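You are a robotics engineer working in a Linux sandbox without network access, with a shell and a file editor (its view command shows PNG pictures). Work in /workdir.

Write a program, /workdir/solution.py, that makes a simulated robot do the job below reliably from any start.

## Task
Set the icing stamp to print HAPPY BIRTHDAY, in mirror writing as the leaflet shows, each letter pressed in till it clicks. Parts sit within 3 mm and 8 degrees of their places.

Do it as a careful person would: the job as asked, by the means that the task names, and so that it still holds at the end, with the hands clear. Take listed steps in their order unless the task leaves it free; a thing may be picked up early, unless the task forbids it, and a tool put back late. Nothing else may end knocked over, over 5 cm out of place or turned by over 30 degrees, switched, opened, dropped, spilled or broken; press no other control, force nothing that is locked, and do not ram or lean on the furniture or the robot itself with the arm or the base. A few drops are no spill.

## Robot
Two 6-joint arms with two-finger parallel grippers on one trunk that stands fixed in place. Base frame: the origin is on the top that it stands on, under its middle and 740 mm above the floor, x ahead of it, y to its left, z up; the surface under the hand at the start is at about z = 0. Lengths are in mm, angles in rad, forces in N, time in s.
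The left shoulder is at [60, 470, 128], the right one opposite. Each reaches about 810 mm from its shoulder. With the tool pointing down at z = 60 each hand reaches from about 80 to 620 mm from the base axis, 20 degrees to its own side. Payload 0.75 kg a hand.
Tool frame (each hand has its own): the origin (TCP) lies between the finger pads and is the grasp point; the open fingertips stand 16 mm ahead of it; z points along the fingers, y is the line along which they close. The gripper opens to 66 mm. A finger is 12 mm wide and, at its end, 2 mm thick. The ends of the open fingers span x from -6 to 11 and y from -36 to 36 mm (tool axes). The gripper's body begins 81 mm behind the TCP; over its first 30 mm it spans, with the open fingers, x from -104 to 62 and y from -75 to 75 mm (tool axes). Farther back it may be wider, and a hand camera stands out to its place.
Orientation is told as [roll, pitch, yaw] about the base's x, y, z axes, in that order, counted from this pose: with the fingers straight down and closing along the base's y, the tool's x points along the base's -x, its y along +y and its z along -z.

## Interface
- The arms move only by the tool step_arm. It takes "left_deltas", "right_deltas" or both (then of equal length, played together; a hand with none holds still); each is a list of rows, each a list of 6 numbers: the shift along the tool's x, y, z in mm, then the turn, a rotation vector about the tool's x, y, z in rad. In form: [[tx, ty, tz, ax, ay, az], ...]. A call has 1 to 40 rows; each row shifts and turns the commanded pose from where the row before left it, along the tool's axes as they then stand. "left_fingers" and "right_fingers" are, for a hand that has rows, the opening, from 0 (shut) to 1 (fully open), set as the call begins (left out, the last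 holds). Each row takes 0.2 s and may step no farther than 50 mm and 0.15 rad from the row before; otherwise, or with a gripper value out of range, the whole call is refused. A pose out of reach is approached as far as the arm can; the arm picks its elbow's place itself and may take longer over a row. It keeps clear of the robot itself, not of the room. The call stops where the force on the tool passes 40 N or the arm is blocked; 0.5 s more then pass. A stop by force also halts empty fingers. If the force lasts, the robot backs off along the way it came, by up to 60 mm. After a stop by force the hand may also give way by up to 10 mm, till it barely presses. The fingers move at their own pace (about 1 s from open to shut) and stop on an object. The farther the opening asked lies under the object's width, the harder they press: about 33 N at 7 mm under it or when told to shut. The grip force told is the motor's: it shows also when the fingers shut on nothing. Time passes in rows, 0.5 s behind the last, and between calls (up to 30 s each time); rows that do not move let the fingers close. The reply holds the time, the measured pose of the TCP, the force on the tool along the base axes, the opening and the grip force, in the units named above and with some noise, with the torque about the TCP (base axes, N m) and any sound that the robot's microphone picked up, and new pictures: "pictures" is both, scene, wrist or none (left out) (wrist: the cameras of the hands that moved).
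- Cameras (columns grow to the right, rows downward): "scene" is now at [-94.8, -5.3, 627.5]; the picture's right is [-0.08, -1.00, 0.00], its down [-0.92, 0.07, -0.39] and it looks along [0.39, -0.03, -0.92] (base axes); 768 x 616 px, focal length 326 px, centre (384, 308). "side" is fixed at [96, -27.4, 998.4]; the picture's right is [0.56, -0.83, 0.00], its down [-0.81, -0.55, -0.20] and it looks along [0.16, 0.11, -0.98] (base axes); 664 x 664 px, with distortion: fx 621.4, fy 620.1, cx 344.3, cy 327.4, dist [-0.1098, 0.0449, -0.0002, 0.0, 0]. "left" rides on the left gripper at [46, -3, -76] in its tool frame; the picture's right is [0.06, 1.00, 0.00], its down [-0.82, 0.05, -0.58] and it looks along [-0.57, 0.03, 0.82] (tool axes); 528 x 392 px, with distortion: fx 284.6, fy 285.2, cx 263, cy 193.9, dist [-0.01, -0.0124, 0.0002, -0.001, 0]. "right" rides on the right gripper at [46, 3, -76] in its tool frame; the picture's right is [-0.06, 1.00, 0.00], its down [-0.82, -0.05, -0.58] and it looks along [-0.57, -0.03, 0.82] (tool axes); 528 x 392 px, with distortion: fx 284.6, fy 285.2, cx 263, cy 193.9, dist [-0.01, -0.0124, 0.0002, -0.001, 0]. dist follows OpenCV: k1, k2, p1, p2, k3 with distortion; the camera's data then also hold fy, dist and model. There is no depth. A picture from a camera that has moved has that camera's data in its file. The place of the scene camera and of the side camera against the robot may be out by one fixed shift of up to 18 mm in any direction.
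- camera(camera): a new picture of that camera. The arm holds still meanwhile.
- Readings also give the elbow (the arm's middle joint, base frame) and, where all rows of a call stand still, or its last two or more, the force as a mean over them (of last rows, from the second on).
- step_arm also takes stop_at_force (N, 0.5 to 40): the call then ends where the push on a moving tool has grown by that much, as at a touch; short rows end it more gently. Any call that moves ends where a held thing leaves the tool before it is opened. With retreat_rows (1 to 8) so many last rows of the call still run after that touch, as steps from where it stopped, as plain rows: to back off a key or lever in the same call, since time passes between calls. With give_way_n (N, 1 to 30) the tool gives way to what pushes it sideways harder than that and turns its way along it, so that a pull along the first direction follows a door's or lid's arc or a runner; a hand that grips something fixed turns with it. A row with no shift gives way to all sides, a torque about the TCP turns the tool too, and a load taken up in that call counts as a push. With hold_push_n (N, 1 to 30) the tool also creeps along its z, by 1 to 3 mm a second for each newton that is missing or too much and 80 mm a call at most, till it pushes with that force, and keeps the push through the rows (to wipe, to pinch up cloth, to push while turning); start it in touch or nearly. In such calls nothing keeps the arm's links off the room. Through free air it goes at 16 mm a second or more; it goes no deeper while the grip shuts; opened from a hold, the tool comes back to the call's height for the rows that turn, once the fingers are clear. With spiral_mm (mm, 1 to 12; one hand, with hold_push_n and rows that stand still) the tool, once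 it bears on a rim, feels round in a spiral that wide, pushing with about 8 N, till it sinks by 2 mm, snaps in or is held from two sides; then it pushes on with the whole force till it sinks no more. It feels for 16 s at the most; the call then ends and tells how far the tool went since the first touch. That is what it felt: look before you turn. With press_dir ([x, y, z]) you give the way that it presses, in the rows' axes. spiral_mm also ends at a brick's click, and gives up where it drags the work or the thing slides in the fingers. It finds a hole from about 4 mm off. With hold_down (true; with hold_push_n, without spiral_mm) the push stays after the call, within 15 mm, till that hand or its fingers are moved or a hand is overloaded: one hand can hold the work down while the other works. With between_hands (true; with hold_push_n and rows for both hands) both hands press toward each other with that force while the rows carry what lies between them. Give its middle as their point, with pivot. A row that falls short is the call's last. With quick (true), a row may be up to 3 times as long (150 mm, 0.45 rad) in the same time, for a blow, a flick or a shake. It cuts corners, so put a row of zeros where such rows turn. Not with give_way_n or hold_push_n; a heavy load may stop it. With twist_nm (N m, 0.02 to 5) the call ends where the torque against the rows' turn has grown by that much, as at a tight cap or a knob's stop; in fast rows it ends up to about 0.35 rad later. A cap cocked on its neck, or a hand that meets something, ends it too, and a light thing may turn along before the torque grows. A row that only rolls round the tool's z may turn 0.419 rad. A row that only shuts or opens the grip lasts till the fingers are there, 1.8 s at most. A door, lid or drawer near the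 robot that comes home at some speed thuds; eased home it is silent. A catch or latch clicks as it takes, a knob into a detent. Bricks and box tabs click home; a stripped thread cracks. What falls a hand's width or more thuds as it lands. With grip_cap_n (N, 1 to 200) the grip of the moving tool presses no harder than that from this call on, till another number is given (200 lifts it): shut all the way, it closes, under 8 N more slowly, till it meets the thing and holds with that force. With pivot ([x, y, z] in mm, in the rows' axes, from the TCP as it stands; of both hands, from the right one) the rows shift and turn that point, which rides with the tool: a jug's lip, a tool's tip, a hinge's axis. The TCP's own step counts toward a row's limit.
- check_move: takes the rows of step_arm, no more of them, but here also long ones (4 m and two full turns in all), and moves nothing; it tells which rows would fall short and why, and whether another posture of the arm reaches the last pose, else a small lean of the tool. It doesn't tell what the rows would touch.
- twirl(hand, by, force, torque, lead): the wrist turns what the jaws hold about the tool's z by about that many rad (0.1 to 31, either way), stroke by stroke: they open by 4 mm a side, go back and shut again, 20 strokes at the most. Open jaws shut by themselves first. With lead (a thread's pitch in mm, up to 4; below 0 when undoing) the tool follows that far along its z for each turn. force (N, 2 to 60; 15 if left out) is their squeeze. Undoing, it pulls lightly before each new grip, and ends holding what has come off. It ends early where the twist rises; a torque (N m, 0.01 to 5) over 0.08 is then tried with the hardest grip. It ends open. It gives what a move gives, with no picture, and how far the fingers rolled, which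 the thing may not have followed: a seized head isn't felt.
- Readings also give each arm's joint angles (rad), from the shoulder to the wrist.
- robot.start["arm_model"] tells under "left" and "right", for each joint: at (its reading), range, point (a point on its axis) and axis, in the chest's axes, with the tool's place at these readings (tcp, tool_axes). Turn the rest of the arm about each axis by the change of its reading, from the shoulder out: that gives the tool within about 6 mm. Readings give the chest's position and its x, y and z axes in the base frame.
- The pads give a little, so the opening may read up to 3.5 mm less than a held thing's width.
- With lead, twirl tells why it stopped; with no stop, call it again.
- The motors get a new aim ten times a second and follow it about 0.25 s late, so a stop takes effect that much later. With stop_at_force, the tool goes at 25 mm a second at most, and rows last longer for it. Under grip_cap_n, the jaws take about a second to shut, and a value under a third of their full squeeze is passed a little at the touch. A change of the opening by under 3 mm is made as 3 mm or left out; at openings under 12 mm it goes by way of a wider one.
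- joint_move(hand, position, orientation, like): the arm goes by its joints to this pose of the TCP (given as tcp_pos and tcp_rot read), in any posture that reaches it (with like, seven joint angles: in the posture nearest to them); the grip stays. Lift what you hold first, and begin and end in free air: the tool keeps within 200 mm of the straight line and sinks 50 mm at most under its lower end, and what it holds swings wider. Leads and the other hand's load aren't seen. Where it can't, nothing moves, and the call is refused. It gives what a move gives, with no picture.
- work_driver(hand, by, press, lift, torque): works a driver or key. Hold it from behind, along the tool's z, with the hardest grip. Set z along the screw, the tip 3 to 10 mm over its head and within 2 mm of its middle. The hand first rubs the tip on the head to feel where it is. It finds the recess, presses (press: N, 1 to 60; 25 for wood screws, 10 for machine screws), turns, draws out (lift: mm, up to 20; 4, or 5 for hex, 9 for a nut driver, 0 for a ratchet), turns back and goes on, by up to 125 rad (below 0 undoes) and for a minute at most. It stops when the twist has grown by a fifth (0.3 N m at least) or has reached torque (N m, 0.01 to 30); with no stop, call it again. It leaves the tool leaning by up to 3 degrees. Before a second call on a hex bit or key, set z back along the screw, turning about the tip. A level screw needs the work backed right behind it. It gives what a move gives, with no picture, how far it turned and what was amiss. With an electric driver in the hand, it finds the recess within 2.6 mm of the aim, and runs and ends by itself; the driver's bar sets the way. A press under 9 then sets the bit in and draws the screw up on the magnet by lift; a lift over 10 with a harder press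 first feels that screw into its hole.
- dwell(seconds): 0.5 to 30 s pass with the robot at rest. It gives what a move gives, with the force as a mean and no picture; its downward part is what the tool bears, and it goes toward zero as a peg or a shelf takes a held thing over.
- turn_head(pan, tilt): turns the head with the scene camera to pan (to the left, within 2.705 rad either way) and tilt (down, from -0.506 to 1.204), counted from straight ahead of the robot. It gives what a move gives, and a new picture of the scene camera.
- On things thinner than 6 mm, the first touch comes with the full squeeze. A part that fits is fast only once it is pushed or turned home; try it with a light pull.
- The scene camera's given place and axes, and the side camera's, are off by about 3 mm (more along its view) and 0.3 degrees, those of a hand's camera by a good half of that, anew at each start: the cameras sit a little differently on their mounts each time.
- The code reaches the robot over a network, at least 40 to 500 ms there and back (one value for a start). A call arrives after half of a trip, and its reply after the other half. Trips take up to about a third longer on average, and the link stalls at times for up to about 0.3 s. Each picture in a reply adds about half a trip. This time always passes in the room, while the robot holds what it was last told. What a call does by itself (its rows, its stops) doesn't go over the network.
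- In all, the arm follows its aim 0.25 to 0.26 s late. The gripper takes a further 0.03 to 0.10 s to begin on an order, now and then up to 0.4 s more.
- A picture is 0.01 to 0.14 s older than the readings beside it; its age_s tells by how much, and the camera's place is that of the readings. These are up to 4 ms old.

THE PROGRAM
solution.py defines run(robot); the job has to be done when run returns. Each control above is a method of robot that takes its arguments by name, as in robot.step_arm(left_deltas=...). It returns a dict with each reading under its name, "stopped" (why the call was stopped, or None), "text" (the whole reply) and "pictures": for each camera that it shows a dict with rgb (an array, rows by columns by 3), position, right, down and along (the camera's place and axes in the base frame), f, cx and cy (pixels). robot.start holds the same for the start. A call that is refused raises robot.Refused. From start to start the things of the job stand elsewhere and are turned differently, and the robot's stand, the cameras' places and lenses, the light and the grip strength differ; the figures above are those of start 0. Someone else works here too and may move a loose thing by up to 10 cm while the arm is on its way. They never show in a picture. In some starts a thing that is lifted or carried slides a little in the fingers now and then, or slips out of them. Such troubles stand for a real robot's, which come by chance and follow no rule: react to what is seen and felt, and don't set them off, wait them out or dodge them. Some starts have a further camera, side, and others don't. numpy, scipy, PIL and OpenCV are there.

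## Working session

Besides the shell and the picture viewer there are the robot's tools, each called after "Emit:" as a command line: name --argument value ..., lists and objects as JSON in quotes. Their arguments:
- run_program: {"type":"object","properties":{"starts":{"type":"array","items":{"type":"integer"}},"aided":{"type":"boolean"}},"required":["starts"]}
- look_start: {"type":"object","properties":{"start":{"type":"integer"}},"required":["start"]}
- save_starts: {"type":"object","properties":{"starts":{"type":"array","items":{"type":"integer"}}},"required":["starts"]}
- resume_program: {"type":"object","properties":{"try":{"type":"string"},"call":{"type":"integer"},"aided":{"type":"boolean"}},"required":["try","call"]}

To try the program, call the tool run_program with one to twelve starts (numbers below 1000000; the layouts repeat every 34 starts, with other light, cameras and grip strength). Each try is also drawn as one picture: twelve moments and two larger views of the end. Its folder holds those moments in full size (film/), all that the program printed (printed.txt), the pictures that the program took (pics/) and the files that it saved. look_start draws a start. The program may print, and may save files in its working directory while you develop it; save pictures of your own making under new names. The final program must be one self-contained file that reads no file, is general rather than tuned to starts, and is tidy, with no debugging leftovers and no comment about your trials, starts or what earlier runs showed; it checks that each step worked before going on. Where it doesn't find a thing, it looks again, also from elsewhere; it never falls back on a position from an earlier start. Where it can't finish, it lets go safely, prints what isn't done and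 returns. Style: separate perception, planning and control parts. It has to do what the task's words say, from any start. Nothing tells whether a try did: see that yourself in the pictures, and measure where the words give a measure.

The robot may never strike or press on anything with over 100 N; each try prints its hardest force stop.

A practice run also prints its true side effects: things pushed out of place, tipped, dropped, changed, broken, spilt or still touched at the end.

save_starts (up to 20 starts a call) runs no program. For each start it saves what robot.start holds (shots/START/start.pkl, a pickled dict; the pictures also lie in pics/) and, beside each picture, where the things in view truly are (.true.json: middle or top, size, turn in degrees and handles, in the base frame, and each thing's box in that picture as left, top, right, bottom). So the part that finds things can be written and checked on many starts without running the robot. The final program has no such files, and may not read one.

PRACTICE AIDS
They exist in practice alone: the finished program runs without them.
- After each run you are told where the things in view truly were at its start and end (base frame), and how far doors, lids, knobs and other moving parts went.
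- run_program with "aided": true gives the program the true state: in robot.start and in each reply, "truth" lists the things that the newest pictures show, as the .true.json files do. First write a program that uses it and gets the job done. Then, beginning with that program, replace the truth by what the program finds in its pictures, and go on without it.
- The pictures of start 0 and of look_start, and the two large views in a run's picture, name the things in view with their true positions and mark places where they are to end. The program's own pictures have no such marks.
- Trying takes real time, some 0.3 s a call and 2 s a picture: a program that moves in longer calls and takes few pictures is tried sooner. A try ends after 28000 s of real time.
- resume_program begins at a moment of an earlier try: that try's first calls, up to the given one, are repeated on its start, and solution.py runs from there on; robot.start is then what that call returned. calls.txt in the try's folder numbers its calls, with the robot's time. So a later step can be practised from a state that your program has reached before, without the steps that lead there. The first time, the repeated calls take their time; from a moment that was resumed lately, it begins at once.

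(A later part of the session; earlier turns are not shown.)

```bash
cd /workdir && cat src/g_job.py
```

```text
class Job:
    """The job from start to end; each step checks its outcome and raises Setback if it is amiss."""
    GAZES = ((0.4, 1.05), (0.0, 1.0), (0.8, 1.05), (0.4, 0.8))
    DEPTH = RIM - FLOOR
    PRESSES = ((24.0, 6.0), (31.0, 4.0))
    MOST_SETBACKS, MOST_STOPS = 60, 8

    def __init__(self, robot):
        self.robot = robot
        self.arms = {side: Arm(robot, side) for side in ("left", "right")}
        self.workplace = Workplace()
        self.tactics = Tactics({side: arm.planner for side, arm in self.arms.items()}, self.workplace)
        self.scene_shift = np.zeros(3)
        self.ready = False
        self.parked = set()
        self.current = self.held = None
        self.searches = 0
        self.faults = {}

    # ---- The arms take turns
    def park(self, side):
        if side in self.parked:
            return
        arm, room = self.arms[side], self.workplace.room()
        try:
            arm.go(arm.planner.parking, room)
        except NoPath:
            arm.rise(60)
            arm.go(arm.planner.parking, room)
        self.parked.add(side)

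    def use(self, side):
        """An arm, with the other one out of its way."""
        self.park("right" if side == "left" else "left")
        self.parked.discard(side)
        return self.arms[side]

    def look_from(self, side, pose):
        arm = self.use(side)
        arm.opening = FULL_OPENING
        arm.go(pose, self.workplace.room())
        return arm.look()

    # ---- Getting ready
    def glances(self, gazes):
        """Views of the table from the head, past the parked arms."""
        for side in ("right", "left"):
            self.park(side)
        for pan, tilt in gazes:
            picture = self.robot.turn_head(pan=pan, tilt=tilt)["pictures"]["scene"]
            yield View(picture, shifted(stated_camera_pose(picture), self.scene_shift))

    def overview(self):
        """A view from the head and the stamp's pose in it; the leaflet's size tells the camera's true height."""
        for view in self.glances(self.GAZES):
            leaflet = find_leaflet(view, (-20, 340), 12)
            if leaflet is not None:
                self.scene_shift[2] -= leaflet[2, 3]
                view.pose = shifted(view.pose, -leaflet[2, 3] * Z)
                self.workplace.leaflet = laid_flat(leaflet)
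            stamp = find_stamp(view, self.workplace.seated)
            if stamp is not None and self.workplace.leaflet is not None:
                return view, stamp
        raise Setback("the stamp and its leaflet are not to be seen")

    def find_neighbour(self):
        for view in self.glances(((-0.2, 1.0), (0.1, 1.0), (-0.6, 0.9))):
            leaflet = find_leaflet(view, (-560, -340), 0.5)
            if leaflet is not None:
                return laid_flat(leaflet)
        raise Setback("the other kit's leaflet is not to be seen")

    def study_stamp(self, side, count):
        """Gathers a hand's pictures of the stamp for its calibration."""
        arm, poses = self.arms[side], self.tactics.stamp_viewpoints(side, count)
        shots = [(self.look_from(side, pose).picture, arm.angles) for pose in poses]
        return Calibration(arm.linkage, arm.stated_mount, shots)

    def prepare(self):
        """Ties both arms and the scene camera to the stamp, which has to lie still meanwhile."""
        workplace = self.workplace
        before = workplace.stamp = self.overview()[1]
        workplace.neighbour = self.find_neighbour()
        calibrations = {"left": self.study_stamp("left", 10), "right": self.study_stamp("right", 6)}
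        view, after = self.overview()
        if not self.same_place(before, after, 2):
            raise Setback("the stamp has been moved")
        stamp = solve_calibrations(list(calibrations.values()), after)
        if stamp is None:
            raise Setback("the hands' pictures of the stamp do not agree")
        for side, calibration in calibrations.items():
            self.arms[side].calibration = calibration
        shift = stamp[:3, 3] - after[:3, 3]
        self.scene_shift += shift
        view.pose = shifted(view.pose, shift)
        workplace.leaflet, workplace.neighbour = shifted(workplace.leaflet, shift), shifted(workplace.neighbour, shift)
        workplace.stamp, workplace.doubt, self.ready = stamp, 2.0, True
        workplace.note_tiles(view)

    @staticmethod
    def same_place(stamp, other, play):
        return abs(difference(stamp, other) * [0, 0, STAMP_HALF[0], 1, 1, 0]).max() < play

    # ---- Looking for things
    def survey(self):
        """Catches up with whatever has been moved."""
        view, stamp = self.overview()
        if not self.same_place(stamp, self.workplace.stamp, 4):
            self.workplace.stamp = stamp
        self.workplace.note_tiles(view)

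    def search(self):
        """Looks for further tiles, each time in another way; gives False once all ways are used up."""
        self.searches += 1
        if self.searches == 1:
            self.survey()
        elif self.searches == 2:
            self.workplace.blanks.clear()
            for view in self.glances(self.GAZES):
                self.workplace.note_tiles(view)
        elif self.searches == 3:
            for viewpoint in self.tactics.sweep():
                with suppress(NoPath):
                    self.workplace.note_tiles(self.look_from(*viewpoint))
        return self.searches <= 3

    def inspect(self, tile):
        """Finds a tile's pose and the side of its letter; reads the letter if it is on top."""
        body, evidence = None, np.zeros(4)
        for count in range(1, 5):
            viewpoint = self.tactics.viewpoint(tile.spot, tile.viewpoints[-3:])
            if viewpoint is None or (body is None and count > 2):
                break
            tile.viewpoints.append(viewpoint[1])
            view = self.look_from(*viewpoint)
            fit = find_resting_tile(view, tile.spot, 14) if body is None else fit_tile(view, body, RESTING, 8)
            if fit is None:
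                continue
            body, tile.spot = fit.pose, fit.pose[:2, 3]
            if self.workplace.twin_of(tile):
                self.workplace.tiles.remove(tile)
                return
            evidence += letter_evidence(view, letter_sides(body))
            second, first = np.sort(evidence)[-2:]
            if first - second > 3 or count == 4:
                pose = letter_sides(body)[evidence.argmax()]
                if not is_upright(pose):
                    tile.put(levelled(pose))
                    return
                if self.read(tile, view, pose):
                    return
        if body is None:
            self.workplace.tiles.remove(tile)
            self.workplace.blanks.append(tile.spot)
        raise Setback(f"no tile is to be made out at {tile.spot.round()}")

    @staticmethod
    def read(tile, view, pose):
        reading = read_letter(view, pose)
        if reading is not None:
            tile.letter = reading[0]
            tile.put(levelled(reading[1]))
        return reading is not None

    # ---- Handling tiles
    def take(self, tile, grip):
        """Takes a tile and lifts it clear."""
        arm = self.use(grip.side)
        arm.opening = grip.opening
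        arm.go(backed(tile.pose @ grip.hold, Tactics.HOVER), self.workplace.room())
        fit = fit_tile(arm.look(), tile.pose, RESTING, 12)
        if fit is None:
            raise Setback("a tile is not where it was")
        tile.put(levelled(fit.pose))
        goal = shifted(tile.pose, np.clip(fit.pose[2, 3] - tile.pose[2, 3], -2.5, 2.5) * Z) @ grip.hold
        arm.settle(backed(goal, 20), 1.5)
        arm.settle(goal, 1.5, tries=2)
        arm.set_fingers(0)
        width = arm.width
        if not grip.fits(width):
            arm.set_fingers(grip.opening)
            raise Setback(f"the fingers shut to {width:.0f} mm")
        self.held = tile, grip
        arm.travel(line(arm.pose, backed(goal, Tactics.HOVER)))
        return arm

    def put_down(self, place):
        tile, grip = self.held
        arm, goal = self.use(grip.side), place @ grip.hold
        arm.go(backed(goal, Tactics.HOVER), self.workplace.room(tile))
        arm.settle(backed(goal, 12), 2.0, tries=2)
        arm.settle(goal, 2.0, tries=1)
        if not arm.laden:
            raise Setback("a tile has slipped from the fingers")
        arm.set_fingers(grip.opening)
        self.held = None
        tile.put(levelled(place))
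        arm.travel(line(arm.pose, backed(goal, Tactics.HOVER)))

    def carry(self, tile, move):
        """Takes a tile and puts it down as planned; if that stands it up, reads its letter."""
        arm = self.take(tile, move.grip)
        self.put_down(move.place)
        if not move.grip.is_square:
            tile.forget()
        elif is_upright(tile.pose):
            view = arm.look()
            fit = fit_tile(view, tile.pose, RESTING, 8)
            if fit is None or not self.read(tile, view, fit.pose):
                tile.forget()

    def fetch(self, index):
        """A tile that stands ready for a socket and the grip for it, or None if no tile is left to try."""
        while tile := self.workplace.candidate(TEXT[index]):
            self.current = tile
            if tile.pose is None:
                self.inspect(tile)
                continue
            grip = self.tactics.setting_grip(tile, index) if tile.letter else None
            if grip is not None:
                return tile, grip
            move = self.tactics.move(tile, index if tile.letter else None)
            tile.moves += 1
            if move is None:
                tile.setbacks += 3
            else:
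                tile.setbacks += tile.moves > 4
                self.carry(tile, move)
        self.current = None
        return None

    # ---- Setting tiles
    def sight_stamp(self, view):
        stamp = fit_stamp_nearby(view, self.workplace.stamp, self.workplace.seated)
        if stamp is None:
            raise Setback("the stamp is not where it was")
        self.workplace.stamp = laid_flat(stamp)
        return stamp

    def sight_socket(self, arm, hold, index):
        """One look that tells how the tile sits in the fingers and where the stamp is."""
        view = arm.look()
        tile = fit_tile(view, arm.pose @ inverse(hold), [1.5 * DEG, 6 * DEG, 1.5 * DEG, 3, 0.5, 2], 4, arm.pose[:3, :3])
        if tile is None:
            raise Setback("the tile is not to be seen in the fingers")
        if shows_other_letter(view, tile.pose, TEXT[index]):
            raise Setback("the tile in the fingers is not the right one, or not the right way round")
        return inverse(tile.pose) @ arm.pose, self.sight_stamp(view.without(apply(tile.pose, corners(*tile_box(1.5)))))

    def line_up(self, arm, hold, index):
        """Brings the held tile just over its socket; returns its hold and the tool's pose once it is seated."""
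        for lift, play, tries in ((self.DEPTH + 8, 1.5, 6), (self.DEPTH + 3, 0.7, 8)):
            hold, stamp = self.sight_socket(arm, hold, index)
            if apply(hold, TIP)[2] + TILE_HALF[2] < self.DEPTH + 1 or hold[2, 2] > -0.8:
                raise Setback("the tile has slid too far in the fingers")
            arm.settle(stamp @ socket_pose(index, lift) @ hold, play, tries=tries)
        return hold, stamp @ socket_pose(index) @ hold

    def push_home(self, arm, hold, seat):
        """Lowers a lined-up tile and presses it; tells whether it clicked."""
        clicks = arm.clicks
        with suppress(Setback):
            for lift in (self.DEPTH + 0.5, self.DEPTH - 2, 0):
                arm.advance(shifted(seat, lift * Z))
            for force, most in self.PRESSES:
                if arm.clicks == clicks and arm.pose[2, 3] - seat[2, 3] < most:
                    arm.press(apply(inverse(hold), -TILE_HALF * Z), force)
        return arm.clicks > clicks

    def insert(self, tile, grip, index):
        workplace, hold = self.workplace, grip.hold
        arm = self.take(tile, grip)
        arm.go(workplace.stamp @ socket_pose(index, self.DEPTH + 26) @ hold, workplace.room(tile))
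        for _ in range(5):
            hold, seat = self.line_up(arm, hold, index)
            if self.push_home(arm, hold, seat):
                break
            arm.rise(25)
        else:
            raise Setback("the tile does not go into its socket")
        self.current = self.held = None
        workplace.tiles.remove(tile)
        workplace.seated.append(index)
        arm.set_fingers(34)
        arm.rise(35)
        view = arm.look()
        if shows_other_letter(view, self.sight_stamp(view) @ socket_pose(index), TEXT[index]):
            self.faults[index] = "does not read right"

    def set_letter(self, index):
        while (fetched := self.fetch(index)) is None:
            if not self.search():
                self.faults[index] = "has no tile that could be found and taken"
                return
        self.insert(*fetched, index)
        self.searches = 0

    # ---- The whole job
    def let_go(self):
        """Puts a tile that is still in the fingers on a free spot."""
        if self.held is None:
            return
        tile, grip = self.held
        arm = self.arms[grip.side]
        arm.set_fingers(0)
        if arm.laden:
            move = self.tactics.placing(tile, grip, 0.0, None)
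            self.put_down(shifted(tile.pose, Z) if move is None else move.place)
        self.held = None

    def recover(self):
        """After a setback: looks the table over, frees the hands and doubts the tile that was being handled."""
        tile = self.current
        self.survey()
        self.let_go()
        if tile is not None:
            tile.setbacks += 1
            tile.forget()
        self.current = None

    def carry_on(self):
        if self.ready:
            self.recover()
        else:
            self.prepare()
        for index in range(len(TEXT)):
            if index not in self.workplace.seated and index not in self.faults:
                self.set_letter(index)

    def attempt(self, step, *arguments):
        """Runs a step and tells whether it went through."""
        try:
            step(*arguments)
        except (Setback, self.robot.Refused, ValueError, cv2.error) as trouble:
            print(f"Setback: {trouble}.")
            return False
        return True

    def work(self):
        for _ in range(self.MOST_SETBACKS):
            if self.attempt(self.carry_on) or sum(arm.stops for arm in self.arms.values()) >= self.MOST_STOPS:
                break
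        self.attempt(self.let_go)
        for side in ("right", "left"):
            self.attempt(self.park, side)
        self.report()

    def report(self):
        faults = {index: "is not set" for index in range(len(TEXT)) if index not in self.workplace.seated} | self.faults
        for index in sorted(faults):
            print(f"Not done: letter {index + 1}, {TEXT[index]}, {faults[index]}.")
        if not faults:
            print("Done: every letter of HAPPY BIRTHDAY has clicked into its socket.")


def run(robot):
    Job(robot).work()
```

```bash
cd /workdir && cat src/b_percep.py
```

```text
# =============================================================================
# Perception
# =============================================================================
def sample(image, pixels):
    """Bilinear values of an image at an array of pixels; zero outside of it."""
    shape = pixels.shape[:-1]
    grid = pixels.reshape(-1, shape[-1], 2).astype(np.float32)
    values = cv2.remap(image, grid, None, cv2.INTER_LINEAR, borderMode=cv2.BORDER_CONSTANT, borderValue=0)
    return values.reshape(shape + image.shape[2:])


def blur(image, sigma):
    return cv2.GaussianBlur(image, (0, 0), sigma)


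def disc(size):
    return cv2.getStructuringElement(cv2.MORPH_ELLIPSE, (size, size))


def ground_grid(xs, ys, z):
    """Points of a level plane; rows follow ys and columns xs."""
    x, y = np.meshgrid(xs, ys)
    return np.stack([x, y, np.full(x.shape, float(z))], -1)


def stated_camera_pose(picture):
    u, _, vt = np.linalg.svd(np.column_stack([picture["right"], picture["down"], picture["along"]]))
    return frame(u @ vt, picture["position"])


class View:
    """A picture with its lens, the camera's pose and the colour maps made from it."""

    def __init__(self, picture, pose):
        self.picture, self.pose = picture, pose
        self.rgb = blur(np.asarray(picture["rgb"], np.float32), 0.6)
        self.focal = np.array([picture["f"], picture.get("fy", picture["f"])], float)
        self.centre = np.array([picture["cx"], picture["cy"]], float)
        self.dist = np.array(picture.get("dist", [0] * 5), float)

    def project(self, points):
        local = (np.asarray(points) - self.pose[:3, 3]) @ self.pose[:3, :3]
        depth = np.maximum(local[..., 2], 1e-3)
        x, y = local[..., 0] / depth, local[..., 1] / depth
        r2 = np.minimum(x * x + y * y, 2.5)
        k1, k2, p1, p2, k3 = self.dist
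        gain = 1 + r2 * (k1 + r2 * (k2 + r2 * k3))
        bent = [x * gain + 2 * p1 * x * y + p2 * (r2 + 2 * x * x), y * gain + 2 * p2 * x * y + p1 * (r2 + 2 * y * y)]
        return np.stack(bent, -1) * self.focal + self.centre

    def rays(self, pixels):
        matrix = np.array([[self.focal[0], 0, self.centre[0]], [0, self.focal[1], self.centre[1]], [0, 0, 1]])
        flat = cv2.undistortPoints(np.asarray(pixels, float).reshape(-1, 1, 2), matrix, self.dist)[:, 0]
        return unit(np.c_[flat, np.ones(len(flat))] @ self.pose[:3, :3].T)

    def on_level(self, pixels, z):
        rays = self.rays(pixels)
        return self.pose[:3, 3] + rays * ((z - self.pose[2, 3]) / rays[:, 2])[:, None]

    def without(self, *things):
        """This view with some things blacked out, each given by points that span it."""
        view = View(self.picture, self.pose)
        view.white = self.white
        for points in things:
            outline = np.rint(self.project(points).clip(-9000, 9000)).astype(np.int32)
            cv2.fillConvexPoly(view.rgb, cv2.convexHull(outline), (0, 0, 0))
        return view

    def scale_at(self, point):
        """Pixels to the millimetre at a point."""
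        return self.focal[0] / max((point - self.pose[:3, 3]) @ self.pose[:3, 2], 1.0)

    def shows(self, points):
        """Which points fall into the picture and are not behind a dark part of the robot."""
        return sample(self.lit, self.project(np.atleast_2d(points))) > 0.5

    @cached_property
    def white(self):
        return float(np.percentile(self.rgb[::4, ::4].max(2), 95))

    @cached_property
    def redness(self):
        return (self.rgb[..., 0] - self.rgb[..., 1]) / (self.rgb[..., 0] + self.rgb[..., 1] + 30)

    @cached_property
    def lit(self):
        return ((self.rgb.max(2) > 0.36 * self.white) | (self.redness > 0.17)).astype(np.float32)

    @cached_property
    def clear(self):
        return cv2.erode(self.lit, disc(7), borderValue=0)

    @cached_property
    def pink(self):
        return ((self.redness > 0.115) & (self.rgb[..., 2] > 0.92 * self.rgb[..., 1])).astype(np.float32)

    @cached_property
    def tones(self):
        """Brightness and two colour differences, weighted so that equal steps count alike."""
        mix = np.array([[0.33, 0.34, 0.33], [1.1, 0.0, -1.1], [0.4, -0.4, 0.0]], np.float32)
        return cv2.transform(self.rgb, mix) / np.float32(self.white)


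# ---- Fitting a model's edges to a picture -----------------------------------
@dataclass
class Edges:
    """Points on a model's edges, with `response(view, pixels)` peaking where a profile crosses such an edge."""
    points: np.ndarray
    tangents: np.ndarray
    response: object

    def kept(self, which):
        return Edges(self.points[which], self.tangents[which], self.response)

    def shifted(self, shift):
        return Edges(self.points + shift, self.tangents, self.response)


@dataclass
class Fit:
    pose: np.ndarray
    matched: int
    expected: int
    covariance: np.ndarray

    @property
    def share(self):
        return self.matched / max(self.expected, 1)


PROFILE_STEP = 0.5


def slope(profiles):
    return np.gradient(profiles, PROFILE_STEP, axis=1)


def any_step(view, pixels):
    inside = sample(np.ones(view.rgb.shape[:2], np.float32), pixels).min(1, keepdims=True) > 0.99
    return np.linalg.norm(slope(sample(view.tones, pixels)), axis=2) * inside / 0.02


def step_to_bright(view, pixels):
    return slope(sample(view.tones, pixels)[..., 0]) / 0.05


def step_to_rim(view, pixels):
    green = sample(view.rgb, pixels)[..., 1]
    on_plate = sample(view.pink, pixels).min(1, keepdims=True) > 0.5
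    return slope(green) / (green.mean(1, keepdims=True) + 10) * on_plate / 0.035


def step_from_pink(view, pixels):
    colours = sample(view.rgb, pixels)
    return -slope(colours @ [1.0, -2.0, 1.0] / (colours.sum(2) + 30)) / 0.025


def edge_pixels(view, pose, edges):
    """Where the edge points fall in the picture, and the normals there (to the right of each tangent)."""
    pixels = view.project(apply(pose, edges.points))
    along = unit(view.project(apply(pose, edges.points + 0.3 * edges.tangents)) - pixels)
    return pixels, np.c_[-along[:, 1], along[:, 0]]


def snap(view, pose, edges, radius):
    """The nearest strong edge across each model point: its pixel, the normal and a weight."""
    pixels, normals = edge_pixels(view, pose, edges)
    offsets = np.arange(-radius - PROFILE_STEP, radius + 1.5 * PROFILE_STEP, PROFILE_STEP)
    value = edges.response(view, pixels[:, None] + offsets[:, None] * normals[:, None])
    left, middle, right = value[:, :-2], value[:, 1:-1], value[:, 2:]
    peaks = np.where((middle >= left) & (middle > right) & (middle > 0.6), middle, 0)
    merit = peaks / (peaks + 2) * np.exp(-0.5 * (offsets[1:-1] / radius) ** 2)
    best = (np.arange(len(pixels)), merit.argmax(1))
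    curve = np.minimum(left[best] - 2 * middle[best] + right[best], -1e-6)
    fine = np.clip(0.5 * (left[best] - right[best]) / curve, -0.5, 0.5)
    found = pixels + (offsets[1:-1][best[1]] + fine * PROFILE_STEP)[:, None] * normals
    return found, normals, peaks[best] / (peaks[best] + 1)


def fit_pose(view, start, model, spread, radii, axes=np.eye(3)):
    """Moves a pose till the edges of `model(pose)` lie on the picture's.

    `spread` is how far the pose may be from `start`: three turns and three shifts along `axes`.
    """
    both = np.kron(np.eye(2), axes)
    pose, prior = start, both @ np.diag(np.asarray(spread, float) ** -2) @ both.T
    for radius in radii:
        groups = model(pose)
        points = np.vstack([edges.points for edges in groups])
        found, normals, trust = map(np.concatenate, zip(*(snap(view, pose, edges, radius) for edges in groups)))
        for _ in range(3):
            world = apply(pose, points)
            pixels = view.project(world)
            miss = ((found - pixels) * normals).sum(1)
            pull = np.stack([((view.project(world + 0.01 * axis) - pixels) * normals).sum(1) * 100
                             for axis in (X, Y, Z)], 1)
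            jacobian = np.c_[np.cross(world - pose[:3, 3], pull), pull]
            weight = trust / (1 + (miss / (0.3 * radius)) ** 2) / 0.4 ** 2
            information = jacobian.T @ (jacobian * weight[:, None]) + prior
            step = np.linalg.solve(information, jacobian.T @ (weight * miss) - prior @ difference(pose, start))
            pose = frame(from_rotvec(step[:3]) @ pose[:3, :3], pose[:3, 3] + step[3:])
    hit = (trust > 0) & (abs(miss) < 0.9)
    return Fit(pose, int(hit.sum()), int((hit | view.shows(world)).sum()), np.linalg.inv(information))


def line_edges(lines, count, response, inset=0.14):
    lines = np.asarray(lines, float)
    fractions = np.linspace(inset, 1 - inset, count)[None, :, None]
    span = (lines[:, 1] - lines[:, 0])[:, None]
    points = lines[:, :1] + fractions * span
    return Edges(points.reshape(-1, 3), np.repeat(unit(span[:, 0]), count, 0), response)


def best_shift(view, pose, groups, reach):
    """The shift in the picture, up to `reach` pixels, at which the edges respond most, and that response."""
    offsets = np.arange(-reach, reach + 1.0)
    shifts = np.stack(np.meshgrid(offsets, offsets), -1).reshape(-1, 2)
    total, count = np.zeros(len(shifts)), 0
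    for edges in groups:
        pixels, normals = edge_pixels(view, pose, edges)
        extent = int(1.42 * reach) + 2
        steps = np.arange(-extent, extent + PROFILE_STEP, PROFILE_STEP)
        value = np.maximum(edges.response(view, pixels[:, None] + steps[:, None] * normals[:, None]), 0)
        index = np.rint((normals @ shifts.T + extent) / PROFILE_STEP).astype(int)
        total += np.take_along_axis(value / (value + 2), index, 1).sum(0)
        count += len(pixels)
    return shifts[total.argmax()], total.max() / count


def slid(view, pose, shift):
    """A pose moved across the line of sight by a shift in pixels."""
    origin = pose[:3, 3]
    ray = view.rays(view.project(origin) + shift)[0]
    return frame(pose[:3, :3], view.pose[:3, 3] + ray * np.linalg.norm(origin - view.pose[:3, 3]))


# ---- The fingers ------------------------------------------------------------
def find_mount(pictures, stated):
    """The pose of a hand's camera in the tool frame, from its pictures of the open fingers."""
    one = list(zip(FINGER_OUTLINE[:-1], FINGER_OUTLINE[1:]))
    other = [(b * [1, -1, 1], a * [1, -1, 1]) for a, b in one]
    groups = [line_edges(one + other, 10, step_to_bright, 0.2)]
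    shifts = []
    for view in (View(picture, stated) for picture in pictures):
        start = slid(view, frame(), best_shift(view, frame(), groups, 14)[0])
        shifts.append(fit_pose(view, start, lambda _: groups, [1e-4] * 3 + [4] * 3, (6, 4, 3, 2)).pose[:3, 3])
    return shifted(stated, -np.median(shifts, 0))


# ---- The stamp --------------------------------------------------------------
ROUND_A_BOX = np.array([[-1, -1], [1, -1], [1, 1], [-1, 1], [-1, -1]])


def stamp_edges(view, stamp, seated):
    """The edges of the plate, the seated tiles and the empty sockets that the camera can see."""
    eye = apply(inverse(stamp), view.pose[:3, 3])
    groups = [tile_edges(view, stamp @ socket_pose(index), count=4).shifted(socket_pose(index)[:3, 3]) for index in seated]
    for index in set(range(len(SOCKETS))) - set(seated):
        mouth = np.c_[SOCKETS[index] + MOUTH * ROUND_A_BOX, [RIM] * 5]
        groups.append(line_edges(list(zip(mouth, mouth[1:])), 5, step_to_rim))
    for a, b in zip(PLATE_HALF * ROUND_A_BOX, PLATE_HALF * ROUND_A_BOX[1:]):
        z = FLOOR - PLATE_THICKNESS * ((eye[:2] - a) @ (a + b) > 0)
        groups.append(line_edges([[(*a, z), (*b, z)]], int(np.linalg.norm(b - a) / 6), step_from_pink, 0.04))
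    covers = [(np.r_[centre - MOUTH - WALL, FLOOR], np.r_[centre + MOUTH + WALL, RIM - 0.1]) for centre in SOCKETS]
    covers += [socket_pose(index)[:3, 3] + np.outer([-1, 1], TILE_HALF - 0.7) for index in seated]
    shown = []
    for edges in groups:
        rays = edges.points - eye
        free = np.min([hits_box(eye, rays, low, high) for low, high in covers], 0) > 1
        shown.append(edges.kept(free & (sample(view.clear, view.project(apply(stamp, edges.points))) > 0.5)))
    return [edges for edges in shown if len(edges.points)]


def stamp_pattern(yaw, seated, eye):
    """The stamp seen from `eye` and laid into the plane of its rims, at one pixel a millimetre.

    The first image has bright rims round dark mouths; the second is the pink area.
    """
    def paint(image, points, value):
        points = points @ rot_z(yaw).T
        flat = eye + (points - eye) * ((RIM - eye[2]) / (points[:, 2] - eye[2]))[:, None]
        outline = cv2.convexHull(np.rint((flat[:, :2] + 120) * 16).astype(np.int32))
        cv2.fillConvexPoly(image, outline, value, shift=4)

    rims, plate = np.zeros((2, 241, 241), np.float32)
    paint(plate, corners((*(1 - PLATE_HALF), FLOOR), (*(PLATE_HALF - 1), FLOOR)), 1)
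    for (margin, value), centre in product(((1.5, 1), (-0.5, -1), (-3.5, 0)), SOCKETS):
        paint(rims, corners((*(centre - MOUTH - margin), RIM), (*(centre + MOUTH + margin), RIM)), value)
    for index in seated:
        tile = apply(socket_pose(index), corners(TILE_HALF * [-1, -1, -0.3], TILE_HALF))
        paint(rims, tile, 0)
        paint(plate, tile, 0)
    return rims, plate


def search_stamp(view, centre, yaws, reach, seated, rises=(0,)):
    """The score (1 is perfect) and the level pose near `centre` at which the stamp's pattern matches best."""
    span = np.arange(-120.0 - reach, 121.0 + reach)
    patterns = [stamp_pattern(yaw, seated, view.pose[:3, 3] - (*centre, 0)) for yaw in yaws]
    best = (-np.inf, None)
    for rise in rises:
        pixels = view.project(ground_grid(centre[0] + span, centre[1] + span, RIM + rise))
        pink, green = sample(view.pink, pixels), np.log(sample(view.rgb, pixels)[..., 1] + 10)
        core = (cv2.erode(pink, np.ones((3, 3))) > 0.9).astype(np.float32)
        relief = np.clip((green - blur(green * core, 3) / (blur(core, 3) + 1e-3)) / 0.08, -1, 1) * core
        colour = pink - (1 - pink) * sample(view.lit, pixels)
        for yaw, (rims, plate) in zip(yaws, patterns):
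            match = cv2.matchTemplate(relief, rims, cv2.TM_CCORR) + 0.6 * cv2.matchTemplate(colour, plate, cv2.TM_CCORR)
            _, peak, _, (column, row) = cv2.minMaxLoc(match / (abs(rims).sum() + 0.6 * plate.sum()))
            if peak > best[0]:
                best = (peak, frame(rot_z(yaw), (centre[0] + column - reach, centre[1] + row - reach, rise)))
    return best


def fit_stamp(view, guess, spread, radii, seated):
    """Fits the stamp's edges, or gives None; the pose turns about the middle of the rims."""
    groups = [edges.shifted(-RIM * Z) for edges in stamp_edges(view, guess, seated)]
    if not groups:
        return None
    fit = fit_pose(view, guess @ frame(origin=RIM * Z), lambda _: groups, spread, radii)
    fit.pose = fit.pose @ frame(origin=-RIM * Z)
    return fit if fit.matched >= 30 and fit.share > 0.6 else None


def find_stamp(view, seated):
    """The stamp's pose anywhere on the table, or None."""
    xs, ys = np.arange(-60.0, 640.0, 2), np.arange(-300.0, 640.0, 2)
    pink = sample(view.pink, view.project(ground_grid(xs, ys, RIM))) > 0.5
    count, labels, stats, _ = cv2.connectedComponentsWithStats(pink.astype(np.uint8))
    best = (0.35, None)
    for label in range(1, count):
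        if not 4000 < 4 * stats[label, cv2.CC_STAT_AREA] < 30000:
            continue
        rows, columns = np.nonzero(labels == label)
        centre, (long, short), angle = cv2.minAreaRect(np.c_[xs[columns], ys[rows]].astype(np.float32))
        yaw = angle * DEG + (np.pi / 2 if long < short else 0)
        yaws = [yaw + half + turn * DEG for half in (0, np.pi) for turn in np.arange(-6, 6.1, 1)]
        best = max(best, search_stamp(view, centre, yaws, 25, seated), key=lambda found: found[0])
    if best[1] is None:
        return None
    fit = fit_stamp(view, best[1], [0.004, 0.004, 0.02, 5, 5, 1.5], (2, 1.5, 1.5), seated)
    return fit and laid_flat(fit.pose)


def fit_stamp_roughly_seen(view, expected):
    """Fits the empty stamp in a view whose camera may be off by some degrees, or gives None."""
    yaws = heading(expected[:3, 0]) + np.arange(-12, 12.1, 2) * DEG
    guess = search_stamp(view, expected[:2, 3], yaws, 55, [], (-6, 0, 6))[1]
    fit = fit_stamp(view, guess, [0.08] * 3 + [10] * 3, (6, 5, 4, 3, 2), [])
    return fit_stamp(view, fit.pose if fit else guess, [0.08] * 3 + [10] * 3, (4, 3, 2, 1.5), [])


def fit_stamp_nearby(view, expected, seated):
    """The stamp's pose as a hand's camera sees it from close by, or None if it is not where expected."""
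    yaws = heading(expected[:3, 0]) + np.arange(-6, 6.1, 2) * DEG
    guess = search_stamp(view, expected[:2, 3], yaws, 110, seated)[1]
    fit = fit_stamp(view, guess, [0.3 * DEG, 0.3 * DEG, 2 * DEG, 3, 3, 2], (5, 4, 3, 2, 1.5), seated)
    return fit.pose if fit and distance(fit.pose, expected) < 14 else None


# ---- The table as a whole ---------------------------------------------------
def leaflet_edges(margin=0.0, count=20):
    outline = leaflet_corners(margin)
    return line_edges(list(zip(outline, np.roll(outline, -1, 0))), count, step_to_bright, 0.05)


def find_leaflet(view, y_range, rise):
    """The pose of a leaflet at the back of the table, or None; its foot may seem off the table by `rise`."""
    bright = np.log(blur(cv2.morphologyEx(view.rgb[..., 0], cv2.MORPH_CLOSE, disc(5)), 1.2) + 10)
    places = ground_grid(np.arange(330.0, 660, 6), np.arange(*y_range, 6.0), 0).reshape(-1, 1, 3)
    best = (0.3, None)
    for yaw in np.arange(-12, 12.1, 3) * DEG:
        inner, outer = (sample(bright, view.project(places + leaflet_edges(margin, 12).points @ rot_z(yaw).T))
                        for margin in (-8, 8))
        scores = (np.clip((inner - outer) / 0.15, -1, 1) * (np.minimum(inner, outer) > np.log(0.3 * view.white))).mean(1)
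        if scores.max() > best[0]:
            best = (scores.max(), frame(rot_z(yaw), places[scores.argmax(), 0]))
    if best[1] is None:
        return None
    fit = fit_pose(view, best[1], lambda _: [leaflet_edges()], [0.005, 0.005, 0.05, 12, 12, rise], (7, 5, 3, 2, 1.5))
    return fit.pose if fit.share > 0.7 else None


def find_tile_spots(view):
    """Middles (x, y) of the small white things on the table."""
    step, level = 1.5, 14.0
    xs, ys = np.arange(-30.0, 680.0, step), np.arange(-290.0, 600.0, step)
    pixels = view.project(ground_grid(xs, ys, level))
    colours = np.log(sample(view.rgb, pixels) + 10)
    letters = cv2.morphologyEx(np.maximum(colours[..., 0] - colours[..., 1], 0), cv2.MORPH_TOPHAT, disc(17))
    pale = blur(cv2.morphologyEx(colours.min(2) + 1.8 * np.maximum(letters - 0.03, 0), cv2.MORPH_CLOSE, disc(5)), 2)
    turns = np.linspace(0, 2 * np.pi, 24, endpoint=False)
    ring = np.c_[np.cos(turns), np.sin(turns)] * 22 / step
    peaks = (pale >= cv2.dilate(pale, np.ones((15, 15)))) & (pale > np.log(0.5 * view.white))
    spots = []
    for row, column in zip(*np.nonzero(peaks)):
        around = np.percentile(sample(pale, ring + [column, row]), 80)
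        if pale[row, column] - around < 0.07:
            continue
        top, left = max(row - 16, 0), max(column - 16, 0)
        patch = pale[top:row + 17, left:column + 17] > (pale[row, column] + around) / 2
        labels = cv2.connectedComponents(patch.astype(np.uint8))[1]
        rows, columns = np.nonzero(labels == labels[row - top, column - left])
        spot = np.array([xs[0], ys[0]]) + step * np.array([left + columns.mean(), top + rows.mean()])
        fits = 60 < len(rows) * step ** 2 < 800 and max(np.ptp(rows), np.ptp(columns)) * step < 40
        if fits and all(np.linalg.norm(spot - other) > 14 for other in spots):
            spots.append(spot)
    return spots


# ---- Tiles ------------------------------------------------------------------
RESTING = [0.7 * DEG, 0.7 * DEG, 6 * DEG, 4, 4, 1.5]


def tile_edges(view, pose, half=TILE_HALF, count=7):
    """The edges of a rounded box that the camera can see."""
    eye = apply(inverse(pose), view.pose[:3, 3])
    core = half - TILE_ROUND
    lines = []
    for along, first, second in ((0, 1, 2), (1, 2, 0), (2, 0, 1)):
        for signs in product((-1, 1), repeat=2):
            normals = np.eye(3)[[first, second]] * np.array(signs)[:, None]
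            middle = normals.sum(0) * core
            facing = normals @ unit(eye - middle)
            if facing.max() < 0.1:
                continue
            outward = unit(normals.sum(0))
            if facing.min() < 0.1:
                outward = unit(np.cross(eye - middle, np.eye(3)[along]))
                outward *= np.sign(outward @ normals[facing.argmin()])
            reach = np.eye(3)[along] * half
            lines.append([middle + TILE_ROUND * outward + side * reach for side in (-1, 1)])
    return line_edges(lines, count, any_step)


def hits_box(eye, rays, low, high):
    """Distance along each ray to a box, infinite where it misses."""
    a, b = (low - eye) / (rays + 1e-9), (high - eye) / (rays + 1e-9)
    enter, leave = np.minimum(a, b).max(-1), np.maximum(a, b).min(-1)
    return np.where(enter < leave, enter, np.inf)


def letter_evidence(view, poses):
    """For each pose of one tile, how well the red in the picture agrees with where its letter would show."""
    centre = poses[0][:3, 3]
    span = np.arange(-21, 21.1, 0.5) * view.scale_at(centre)
    pixels = view.project(centre) + np.stack(np.meshgrid(span, span), -1)
    plain = np.median(sample(view.redness, pixels[34:51, 34:51]).clip(None, 0.06))
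    red = np.clip((sample(view.redness, pixels).ravel() - plain - 0.03) / 0.1, 0, 1)
    rays = view.rays(pixels)
    scores = []
    for pose in poses:
        eye, local = apply(inverse(pose), view.pose[:3, 3]), rays @ pose[:3, :3]
        body = hits_box(eye, local, -TILE_HALF, TILE_HALF)
        low, high = np.r_[-LETTER_HALF, TILE_HALF[2]], np.r_[LETTER_HALF, TILE_HALF[2] + LETTER_HEIGHT]
        shown = hits_box(eye, local, low, high) < body
        near = hits_box(eye, local, low - [1, 1, 0], high + 1) < body + 1
        scores.append(0.25 * (red[near].sum() - 0.2 * max(shown.sum() - 4 * red[near].sum(), 0)))
    return np.array(scores)


def find_resting_tile(view, near, reach=10.0, level=0.0):
    """The body of a tile that rests within `reach` of a point, or None; the side of its letter is left open."""
    pixels = int(np.ceil((reach + 3) * view.scale_at(np.r_[near[:2], level + 10])))
    trials = []
    for rest, yaws in ((rot_y(np.pi / 2), np.arange(0, 90, 6)), (np.eye(3), np.arange(0, 180, 6))):
        guesses = []
        for yaw in yaws * DEG:
            pose = frame(rot_z(yaw) @ rest, (near[0], near[1], level + rest_height(rest)))
            shift, response = best_shift(view, pose, [tile_edges(view, pose, count=5)], pixels)
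            origin = view.on_level(view.project(pose[:3, 3]) + shift, pose[2, 3])[0]
            guesses.append((response, frame(pose[:3, :3], origin)))
        trials += [pose for _, pose in sorted(guesses, key=lambda guess: -guess[0])[:2]]
    fits = [fit_tile(view, pose, [DEG, DEG, 0.2, 9, 9, 1.0], 0) for pose in trials]
    return max(filter(None, fits), key=lambda fit: tile_contrast(view, fit.pose) + 0.5 * fit.share, default=None)


def tile_contrast(view, pose):
    return best_shift(view, pose, [tile_edges(view, pose)], 0)[1]


def fit_tile(view, guess, spread, reach, axes=np.eye(3)):
    """Fits a tile that shows within `reach` millimetres of where it is expected, or gives None."""
    pixels = int(reach * view.scale_at(guess[:3, 3]))
    start = slid(view, guess, best_shift(view, guess, [tile_edges(view, guess)], pixels)[0])
    fit = fit_pose(view, start, lambda pose: [tile_edges(view, pose)], spread, (3, 2.5, 2, 1.5), axes)
    good = fit.share > 0.6 and fit.matched >= 20 and tile_contrast(view, fit.pose) > 0.3
    return fit if good else None


def letter_sides(pose):
    """The four poses in which a tile's body looks the same, with the letter on different faces."""
    return [pose @ frame(rot_x(quarter * np.pi / 2)) for quarter in range(4)]


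def glyph(letter, xs, ys):
    """A mirrored letter as seen from above."""
    points = ground_grid(-xs, ys, 0)[..., :2]
    gap = np.full(points.shape[:2], np.inf)
    for stroke in FONT[letter]:
        for a, b in zip(np.array(stroke[:-1]), np.array(stroke[1:])):
            part = np.clip((points - a) @ (b - a) / ((b - a) @ (b - a)), 0, 1)
            gap = np.minimum(gap, np.linalg.norm(points - a - part[..., None] * (b - a), axis=2))
    return np.clip((STROKE_RADIUS - gap) / 0.9 + 0.6, 0, 1).astype(np.float32)


def read_letter(view, pose):
    """The letter on a tile's face and the tile's pose with its head toward +y, or None if it is not plain."""
    xs, ys = np.arange(-8.5, 8.6, 0.25), np.arange(-10.5, 10.6, 0.25)
    face = ground_grid(xs, ys, TILE_HALF[2] + LETTER_HEIGHT / 2)
    scores = {}
    for turned in (False, True):
        ink = sample(view.redness, view.project(apply(pose @ HALF_TURN if turned else pose, face)))
        for letter in FONT:
            if not (turned and letter in REVERSIBLE):
                match = cv2.matchTemplate(ink, glyph(letter, xs[6:-6], ys[6:-6]), cv2.TM_CCOEFF_NORMED)
                scores[letter, turned] = float(match.max())
    first, second = sorted(scores, key=scores.get, reverse=True)[:2]
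    if scores[first] < 0.7 or scores[first] - scores[second] < 0.03:
        return None
    return first[0], pose @ HALF_TURN if first[1] else pose


def shows_other_letter(view, pose, letter):
    """Whether a tile plainly bears another letter, or this one upside down."""
    reading = read_letter(view, pose)
    return reading is not None and (reading[0] != letter or reading[1][:3, 1] @ pose[:3, 1] < 0)
```

```bash
cd /workdir && cat src/c_calib.py dev_tail.py lib.py show.py build.py ed.py; ls runs
```

```text
# ---- The arms' own errors ---------------------------------------------------
class Calibration:
    """Where an arm's camera sits and the constant errors of its joint readings, learnt from pictures of the stamp."""
    JOINT_SPREAD = np.array([1.0, 0.7, 1.0, 3.0, 2.0, 4.0]) * DEG
    PICTURE_SPREAD = np.array([0.7 * DEG, 0.7 * DEG, 0.25 * DEG, 0.5, 0.5, 0.7])

    def __init__(self, linkage, stated_mount, shots=()):
        self.linkage, self.shots = linkage, shots
        self.mount = find_mount([picture for picture, _ in shots], stated_mount) if shots else stated_mount
        self.offsets = np.zeros(6)
        self.sights = []

    def tool(self, angles):
        return self.linkage.tool(angles + self.offsets)

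    def view(self, picture, angles):
        return View(picture, self.tool(angles) @ self.mount)

    def sight(self, stamp):
        """Finds the stamp in each shot, as seen from the tool."""
        self.sights = []
        for picture, angles in self.shots:
            fit = fit_stamp_roughly_seen(self.view(picture, angles), stamp)
            if fit is not None:
                seen = inverse(self.tool(angles)) @ fit.pose @ frame(origin=RIM * Z)
                covariance = fit.covariance + np.diag(self.PICTURE_SPREAD ** 2)
                self.sights.append((angles, seen, np.linalg.inv(np.linalg.cholesky(covariance))))

    def misses(self, offsets, stamp):
        """How far some offsets and a pose of the stamp are from what is known, in standard deviations."""
        rims = stamp @ frame(origin=RIM * Z)
        misses = [weight @ difference(self.linkage.tool(angles + offsets) @ seen, rims) for angles, seen, weight in self.sights]
        return np.concatenate([*misses, offsets / self.JOINT_SPREAD])


def solve_calibrations(calibrations, stamp):
    """Sets the arms' offsets so that all their sights agree; gives the stamp's pose, or None if they do not."""
    def placed(change):
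        return frame(rot_z(change[2]) @ stamp[:3, :3], stamp[:3, 3] + [*change[:2], 0])

    def residuals(unknown):
        misses = [each.misses(offsets, placed(unknown)) for each, offsets in zip(calibrations, unknown[3:].reshape(-1, 6))]
        return np.concatenate([*misses, unknown[:3] / [9, 9, 0.4 * DEG]])

    unknown = np.zeros(3 + 6 * len(calibrations))
    for _ in range(2):
        for each in calibrations:
            each.sight(placed(unknown))
        scales = [3, 3] + [0.01] * (len(unknown) - 2)
        unknown = least_squares(residuals, unknown, loss="soft_l1", f_scale=2, x_scale=scales).x
        for each, offsets in zip(calibrations, unknown[3:].reshape(-1, 6)):
            each.offsets = offsets
    seen = all(2 * len(each.sights) >= len(each.shots) for each in calibrations)
    return placed(unknown) if seen and np.percentile(abs(residuals(unknown)), 80) < 3 else None


import pickle, sys, functools, traceback
np.set_printoptions(linewidth=200,suppress=True,precision=1)
LOG=[];CALLS=[0];TRACE=open('trace.txt','w')
def say(*a): print(f'[{CALLS[0]}]',*a,file=TRACE,flush=True)
class Spy:
    def __init__(s,robot): s._r=robot;s.start=robot.start;s.Refused=robot.Refused
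    def __getattr__(s,name):
        f=getattr(s._r,name)
        def g(**k):
            CALLS[0]+=1;r=f(**k)
            extra=[l for l in r['text'].split('\n') if l and not l.startswith(('time','left','right','chest','head','truth'))]
            if r['stopped'] or extra: say('   reply',r['stopped'],[e[:200] for e in extra if not e.startswith('stopped')])
            return r
        return g
def wrap_(owner,name,show):
    f=owner[name] if isinstance(owner,dict) else getattr(owner,name)
    @functools.wraps(f)
    def g(*a,**k):
        r=f(*a,**k);show(r,*a,**k);return r
    if isinstance(owner,dict): owner[name]=g
    else: setattr(owner,name,g)
def _look(r,arm):
    p={k:v for k,v in arm.reply['pictures'][arm.side].items() if k!='rgb'}
    LOG.append(dict(call=CALLS[0],side=arm.side,pic=p,pose=arm.pose,mount=arm.calibration.mount,angles=arm.angles,where=sys._getframe(2+(sys._getframe(2).f_code.co_name=='look_from')).f_code.co_name,fits=[],seated=list(JOB[0].workplace.seated),stamp=JOB[0].workplace.stamp))
wrap_(Arm,'look',_look)
def _fit(kind):
    def show(r,view,guess,*a,**k):
        c=sys._getframe(2).f_code.co_name
        if c in('find_resting_tile','<listcomp>','fit_stamp_roughly_seen','find_stamp'): return
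        if LOG: LOG[-1]['fits'].append((kind,guess,r and r.pose))
        d='' if r is None else difference(r.pose,guess)*[57.3,57.3,57.3,1,1,1] if np.shape(guess)==(4,4) else r.pose[:3,3]-[*guess[:2],0]
        say('  ',c,kind,r and (r.matched,r.expected),d)
    return show
wrap_(globals(),'fit_tile',_fit('tile'));wrap_(globals(),'find_resting_tile',_fit('rest'));wrap_(globals(),'fit_stamp',_fit('stamp'))
wrap_(globals(),'read_letter',lambda r,*a:say('   read',r and r[0]))
wrap_(globals(),'letter_evidence',lambda r,*a:say('   evidence',r))
wrap_(Tactics,'move',lambda r,s,t,*a:say('move',t.spot,t.letter,r and (r.grip.side,round(r.grip.spare,1),'U' if is_upright(r.place) else 's',r.place[:2,3])))
wrap_(Job,'fetch',lambda r,s,i:say('SET',i,TEXT[i],r and r[0].spot))
wrap_(globals(),'solve_calibrations',lambda r,cs,st:say('calibrated',r is not None and r[:2,3],[(len(c.sights),c.offsets/DEG) for c in cs]))
wrap_(Workplace,'note_tiles',lambda r,s,*a:say('spots',len(s.tiles),[t.spot.round().astype(int).tolist() for t in s.tiles if t.pose is None],s.leaflet[:2,3],s.neighbour[:2,3],'stamp',s.stamp[:2,3]))
_settle=Arm.settle
def settle_(self,goal,*a,**k):
    c=CALLS[0];_settle(self,goal,*a,**k);m=difference(self.pose@frame(origin=TIP),goal@frame(origin=TIP))
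    say('     settle',a,CALLS[0]-c,m*[57.3,57.3,57.3,1,1,1])
Arm.settle=settle_
JOB=[]
wrap_(Job,'__init__',lambda r,s,*a:JOB.append(s))

_print=print
def print(*a,**k):
    if 'file' not in k:
        say('PRINT',*a);PRINTS.append(a)
        if sys.exc_info()[0] and not isinstance(sys.exc_info()[1],Setback): say(traceback.format_exc())
        if len(PRINTS)>6: return
    _print(*a,**k)
PRINTS=[]
SIGHT=[]
wrap_(Job,'sight_socket',lambda r,s,arm,hold,i:(SIGHT.append((r,i)),say('     hold',difference(r[0],JOB[0].held[1].hold)*[57.3,57.3,57.3,1,1,1])))
def state(tag,arm):
    (hold,stamp),index=SIGHT[-1]
    P=inverse(stamp@socket_pose(index))@arm.pose@inverse(hold);b=apply(P,[0,0,-10])
    say('  ',tag,'bottom',b+[0,0,10],to_rotvec(P[:3,:3])/DEG,'force',arm.force,'w',arm.width)
def _send(r,arm,*a,**k):
    f=sys._getframe(2)
    if f.f_code.co_name=='press' or f.f_code.co_name=='advance' and f.f_back.f_code.co_name=='push_home': state(f.f_code.co_name,arm)
wrap_(Arm,'send',_send)
wrap_(Job,'sight_stamp',lambda r,s,*a:say('     stamp at',r[:3,3],round(heading(r[:3,0])/DEG,1)))
_run=run
def run(robot):
    try: _run(Spy(robot))
    finally:
        pickle.dump(LOG,open('log.pkl','wb'))
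        _print('seated',len(JOB[0].workplace.seated),'prints',len(PRINTS))
import glob as _g
for _f in sorted(_g.glob('/workdir/src/*.py')): exec(compile(open(_f).read(),_f,'exec'))
import pickle,json,glob,sys,time
from mont import mont
np.set_printoptions(linewidth=200,suppress=True,precision=2)
def tool_of(r,h): return frame(Rotation.from_euler('xyz',r[h+'_tcp_rot']).as_matrix()@TOOL_DOWN,r[h+'_tcp_pos'])
def draw_tile(v,pose,size=22,out=160,txt='',im=None,edges=None):
    c=v.project(pose[:3,3]);s=out/(2*size*v.scale_at(pose[:3,3]))
    M=np.array([[s,0,out/2-s*c[0]],[0,s,out/2-s*c[1]]]);im=cv2.warpAffine(v.rgb[...,::-1].astype(np.uint8),M,(out,out),flags=cv2.INTER_CUBIC)
    f=lambda P:((v.project(apply(pose,P))-c)*s+out/2).round().astype(int)
    for e in edges or [tile_edges(v,pose)]:
        for p in f(e.points): cv2.circle(im,tuple(map(int,p)),1,(0,200,0),-1)
    a,b=f(np.array([[0,0,10],[0,0,18.]]));cv2.line(im,tuple(map(int,a)),tuple(map(int,b)),(255,0,0),1)
    cv2.putText(im,txt,(2,12),0,.42,(0,0,0),1);return im

def load_log(d):
    L=pickle.load(open(f'runs/{d}/log.pkl','rb'))
    files=[f for f in sorted(glob.glob(f'runs/{d}/pics/*.png'),key=lambda f:int(f.split('/')[-1].split('_')[0])) if not f.split('/')[-1].startswith('000') and (f.endswith('left.png') or f.endswith('right.png'))]
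    for l,f in zip(L,files): l['file']=f
    if len(files)!=len(L): print('count',len(files),len(L))
    return {l['call']:l for l in L}
def view_of(l):
    p=dict(l['pic']);p['rgb']=cv2.imread(l['file'])[...,::-1].copy();return View(p,l['pose']@l['mount'])
def scene_pics(d):
    out=[]
    for f in sorted(glob.glob(f'runs/{d}/pics/*_scene.json'),key=lambda f:int(f.split('/')[-1].split('_')[0]))[1:]:
        p=json.load(open(f));p['rgb']=cv2.imread(f[:-4]+'png')[...,::-1].copy();out.append(p)
    return out
exec(open('lib.py').read())
ims=[]
for a in sys.argv[1:]:
    d,cs=a.split(':');L=load_log(d)
    for c in cs.split(','):
        l=L[int(c)];v=view_of(l);im=cv2.resize(cv2.imread(l['file']),None,fx=1.5,fy=1.5,interpolation=cv2.INTER_CUBIC)
        for k,g,r in l['fits']:
            P=r if r is not None else g
            if P.ndim==1: pts=np.r_[P[:2],10][None]
            elif k=='stamp': pts=apply(P,np.vstack([np.zeros((1,3))]+[e.points for e in stamp_edges(v,P,l['seated'])]))
            else: pts=apply(P,tile_edges(v,P).points)
            for p in v.project(pts): cv2.circle(im,tuple(map(int,(p*1.5+.25).clip(-9,9999).round())),1,(0,220,0) if r is not None else (255,0,0),-1)
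        im=im[:420,130:660].copy();cv2.putText(im,f"{c} {l['side'][0]} {l['where']}",(3,14),0,.5,(0,0,255));ims.append(im)
mont(ims,'v/a.png',min(3,len(ims)),1)
import glob,sys
parts=sorted(glob.glob('/workdir/src/*.py'))+sys.argv[1:]
open('/workdir/solution.py','w').write(''.join(open(p).read() for p in parts).rstrip()+'\n')
def sub(path,old,new):
    s=open(path).read(); assert s.count(old)==1,(path,old,s.count(old)); open(path,'w').write(s.replace(old,new))
def between(path,start,end,new):
    s=open(path).read(); a=s.index(start); b=s.index(end,a) if end else len(s); open(path,'w').write(s[:a]+new+s[b:])
A,B,C,D,F,G=['/workdir/src/'+n for n in('a_head.py','b_percep.py','c_calib.py','d_plan.py','f_arm.py','g_job.py')]
002_start1
004_start0
005_start0
005_start10
005_start29
005_start3
006_start0
006_start10
007_start10
007_start13
008_start10
008_start13
009_start10
009_start13
010_start13
010_start5
011_start10
011_start13
012_start0
012_start15
012_start19
012_start22
012_start29
012_start3
012_start4
012_start9
013_start1
013_start15
013_start17
013_start2
013_start22
013_start4
013_start6
013_start9
```

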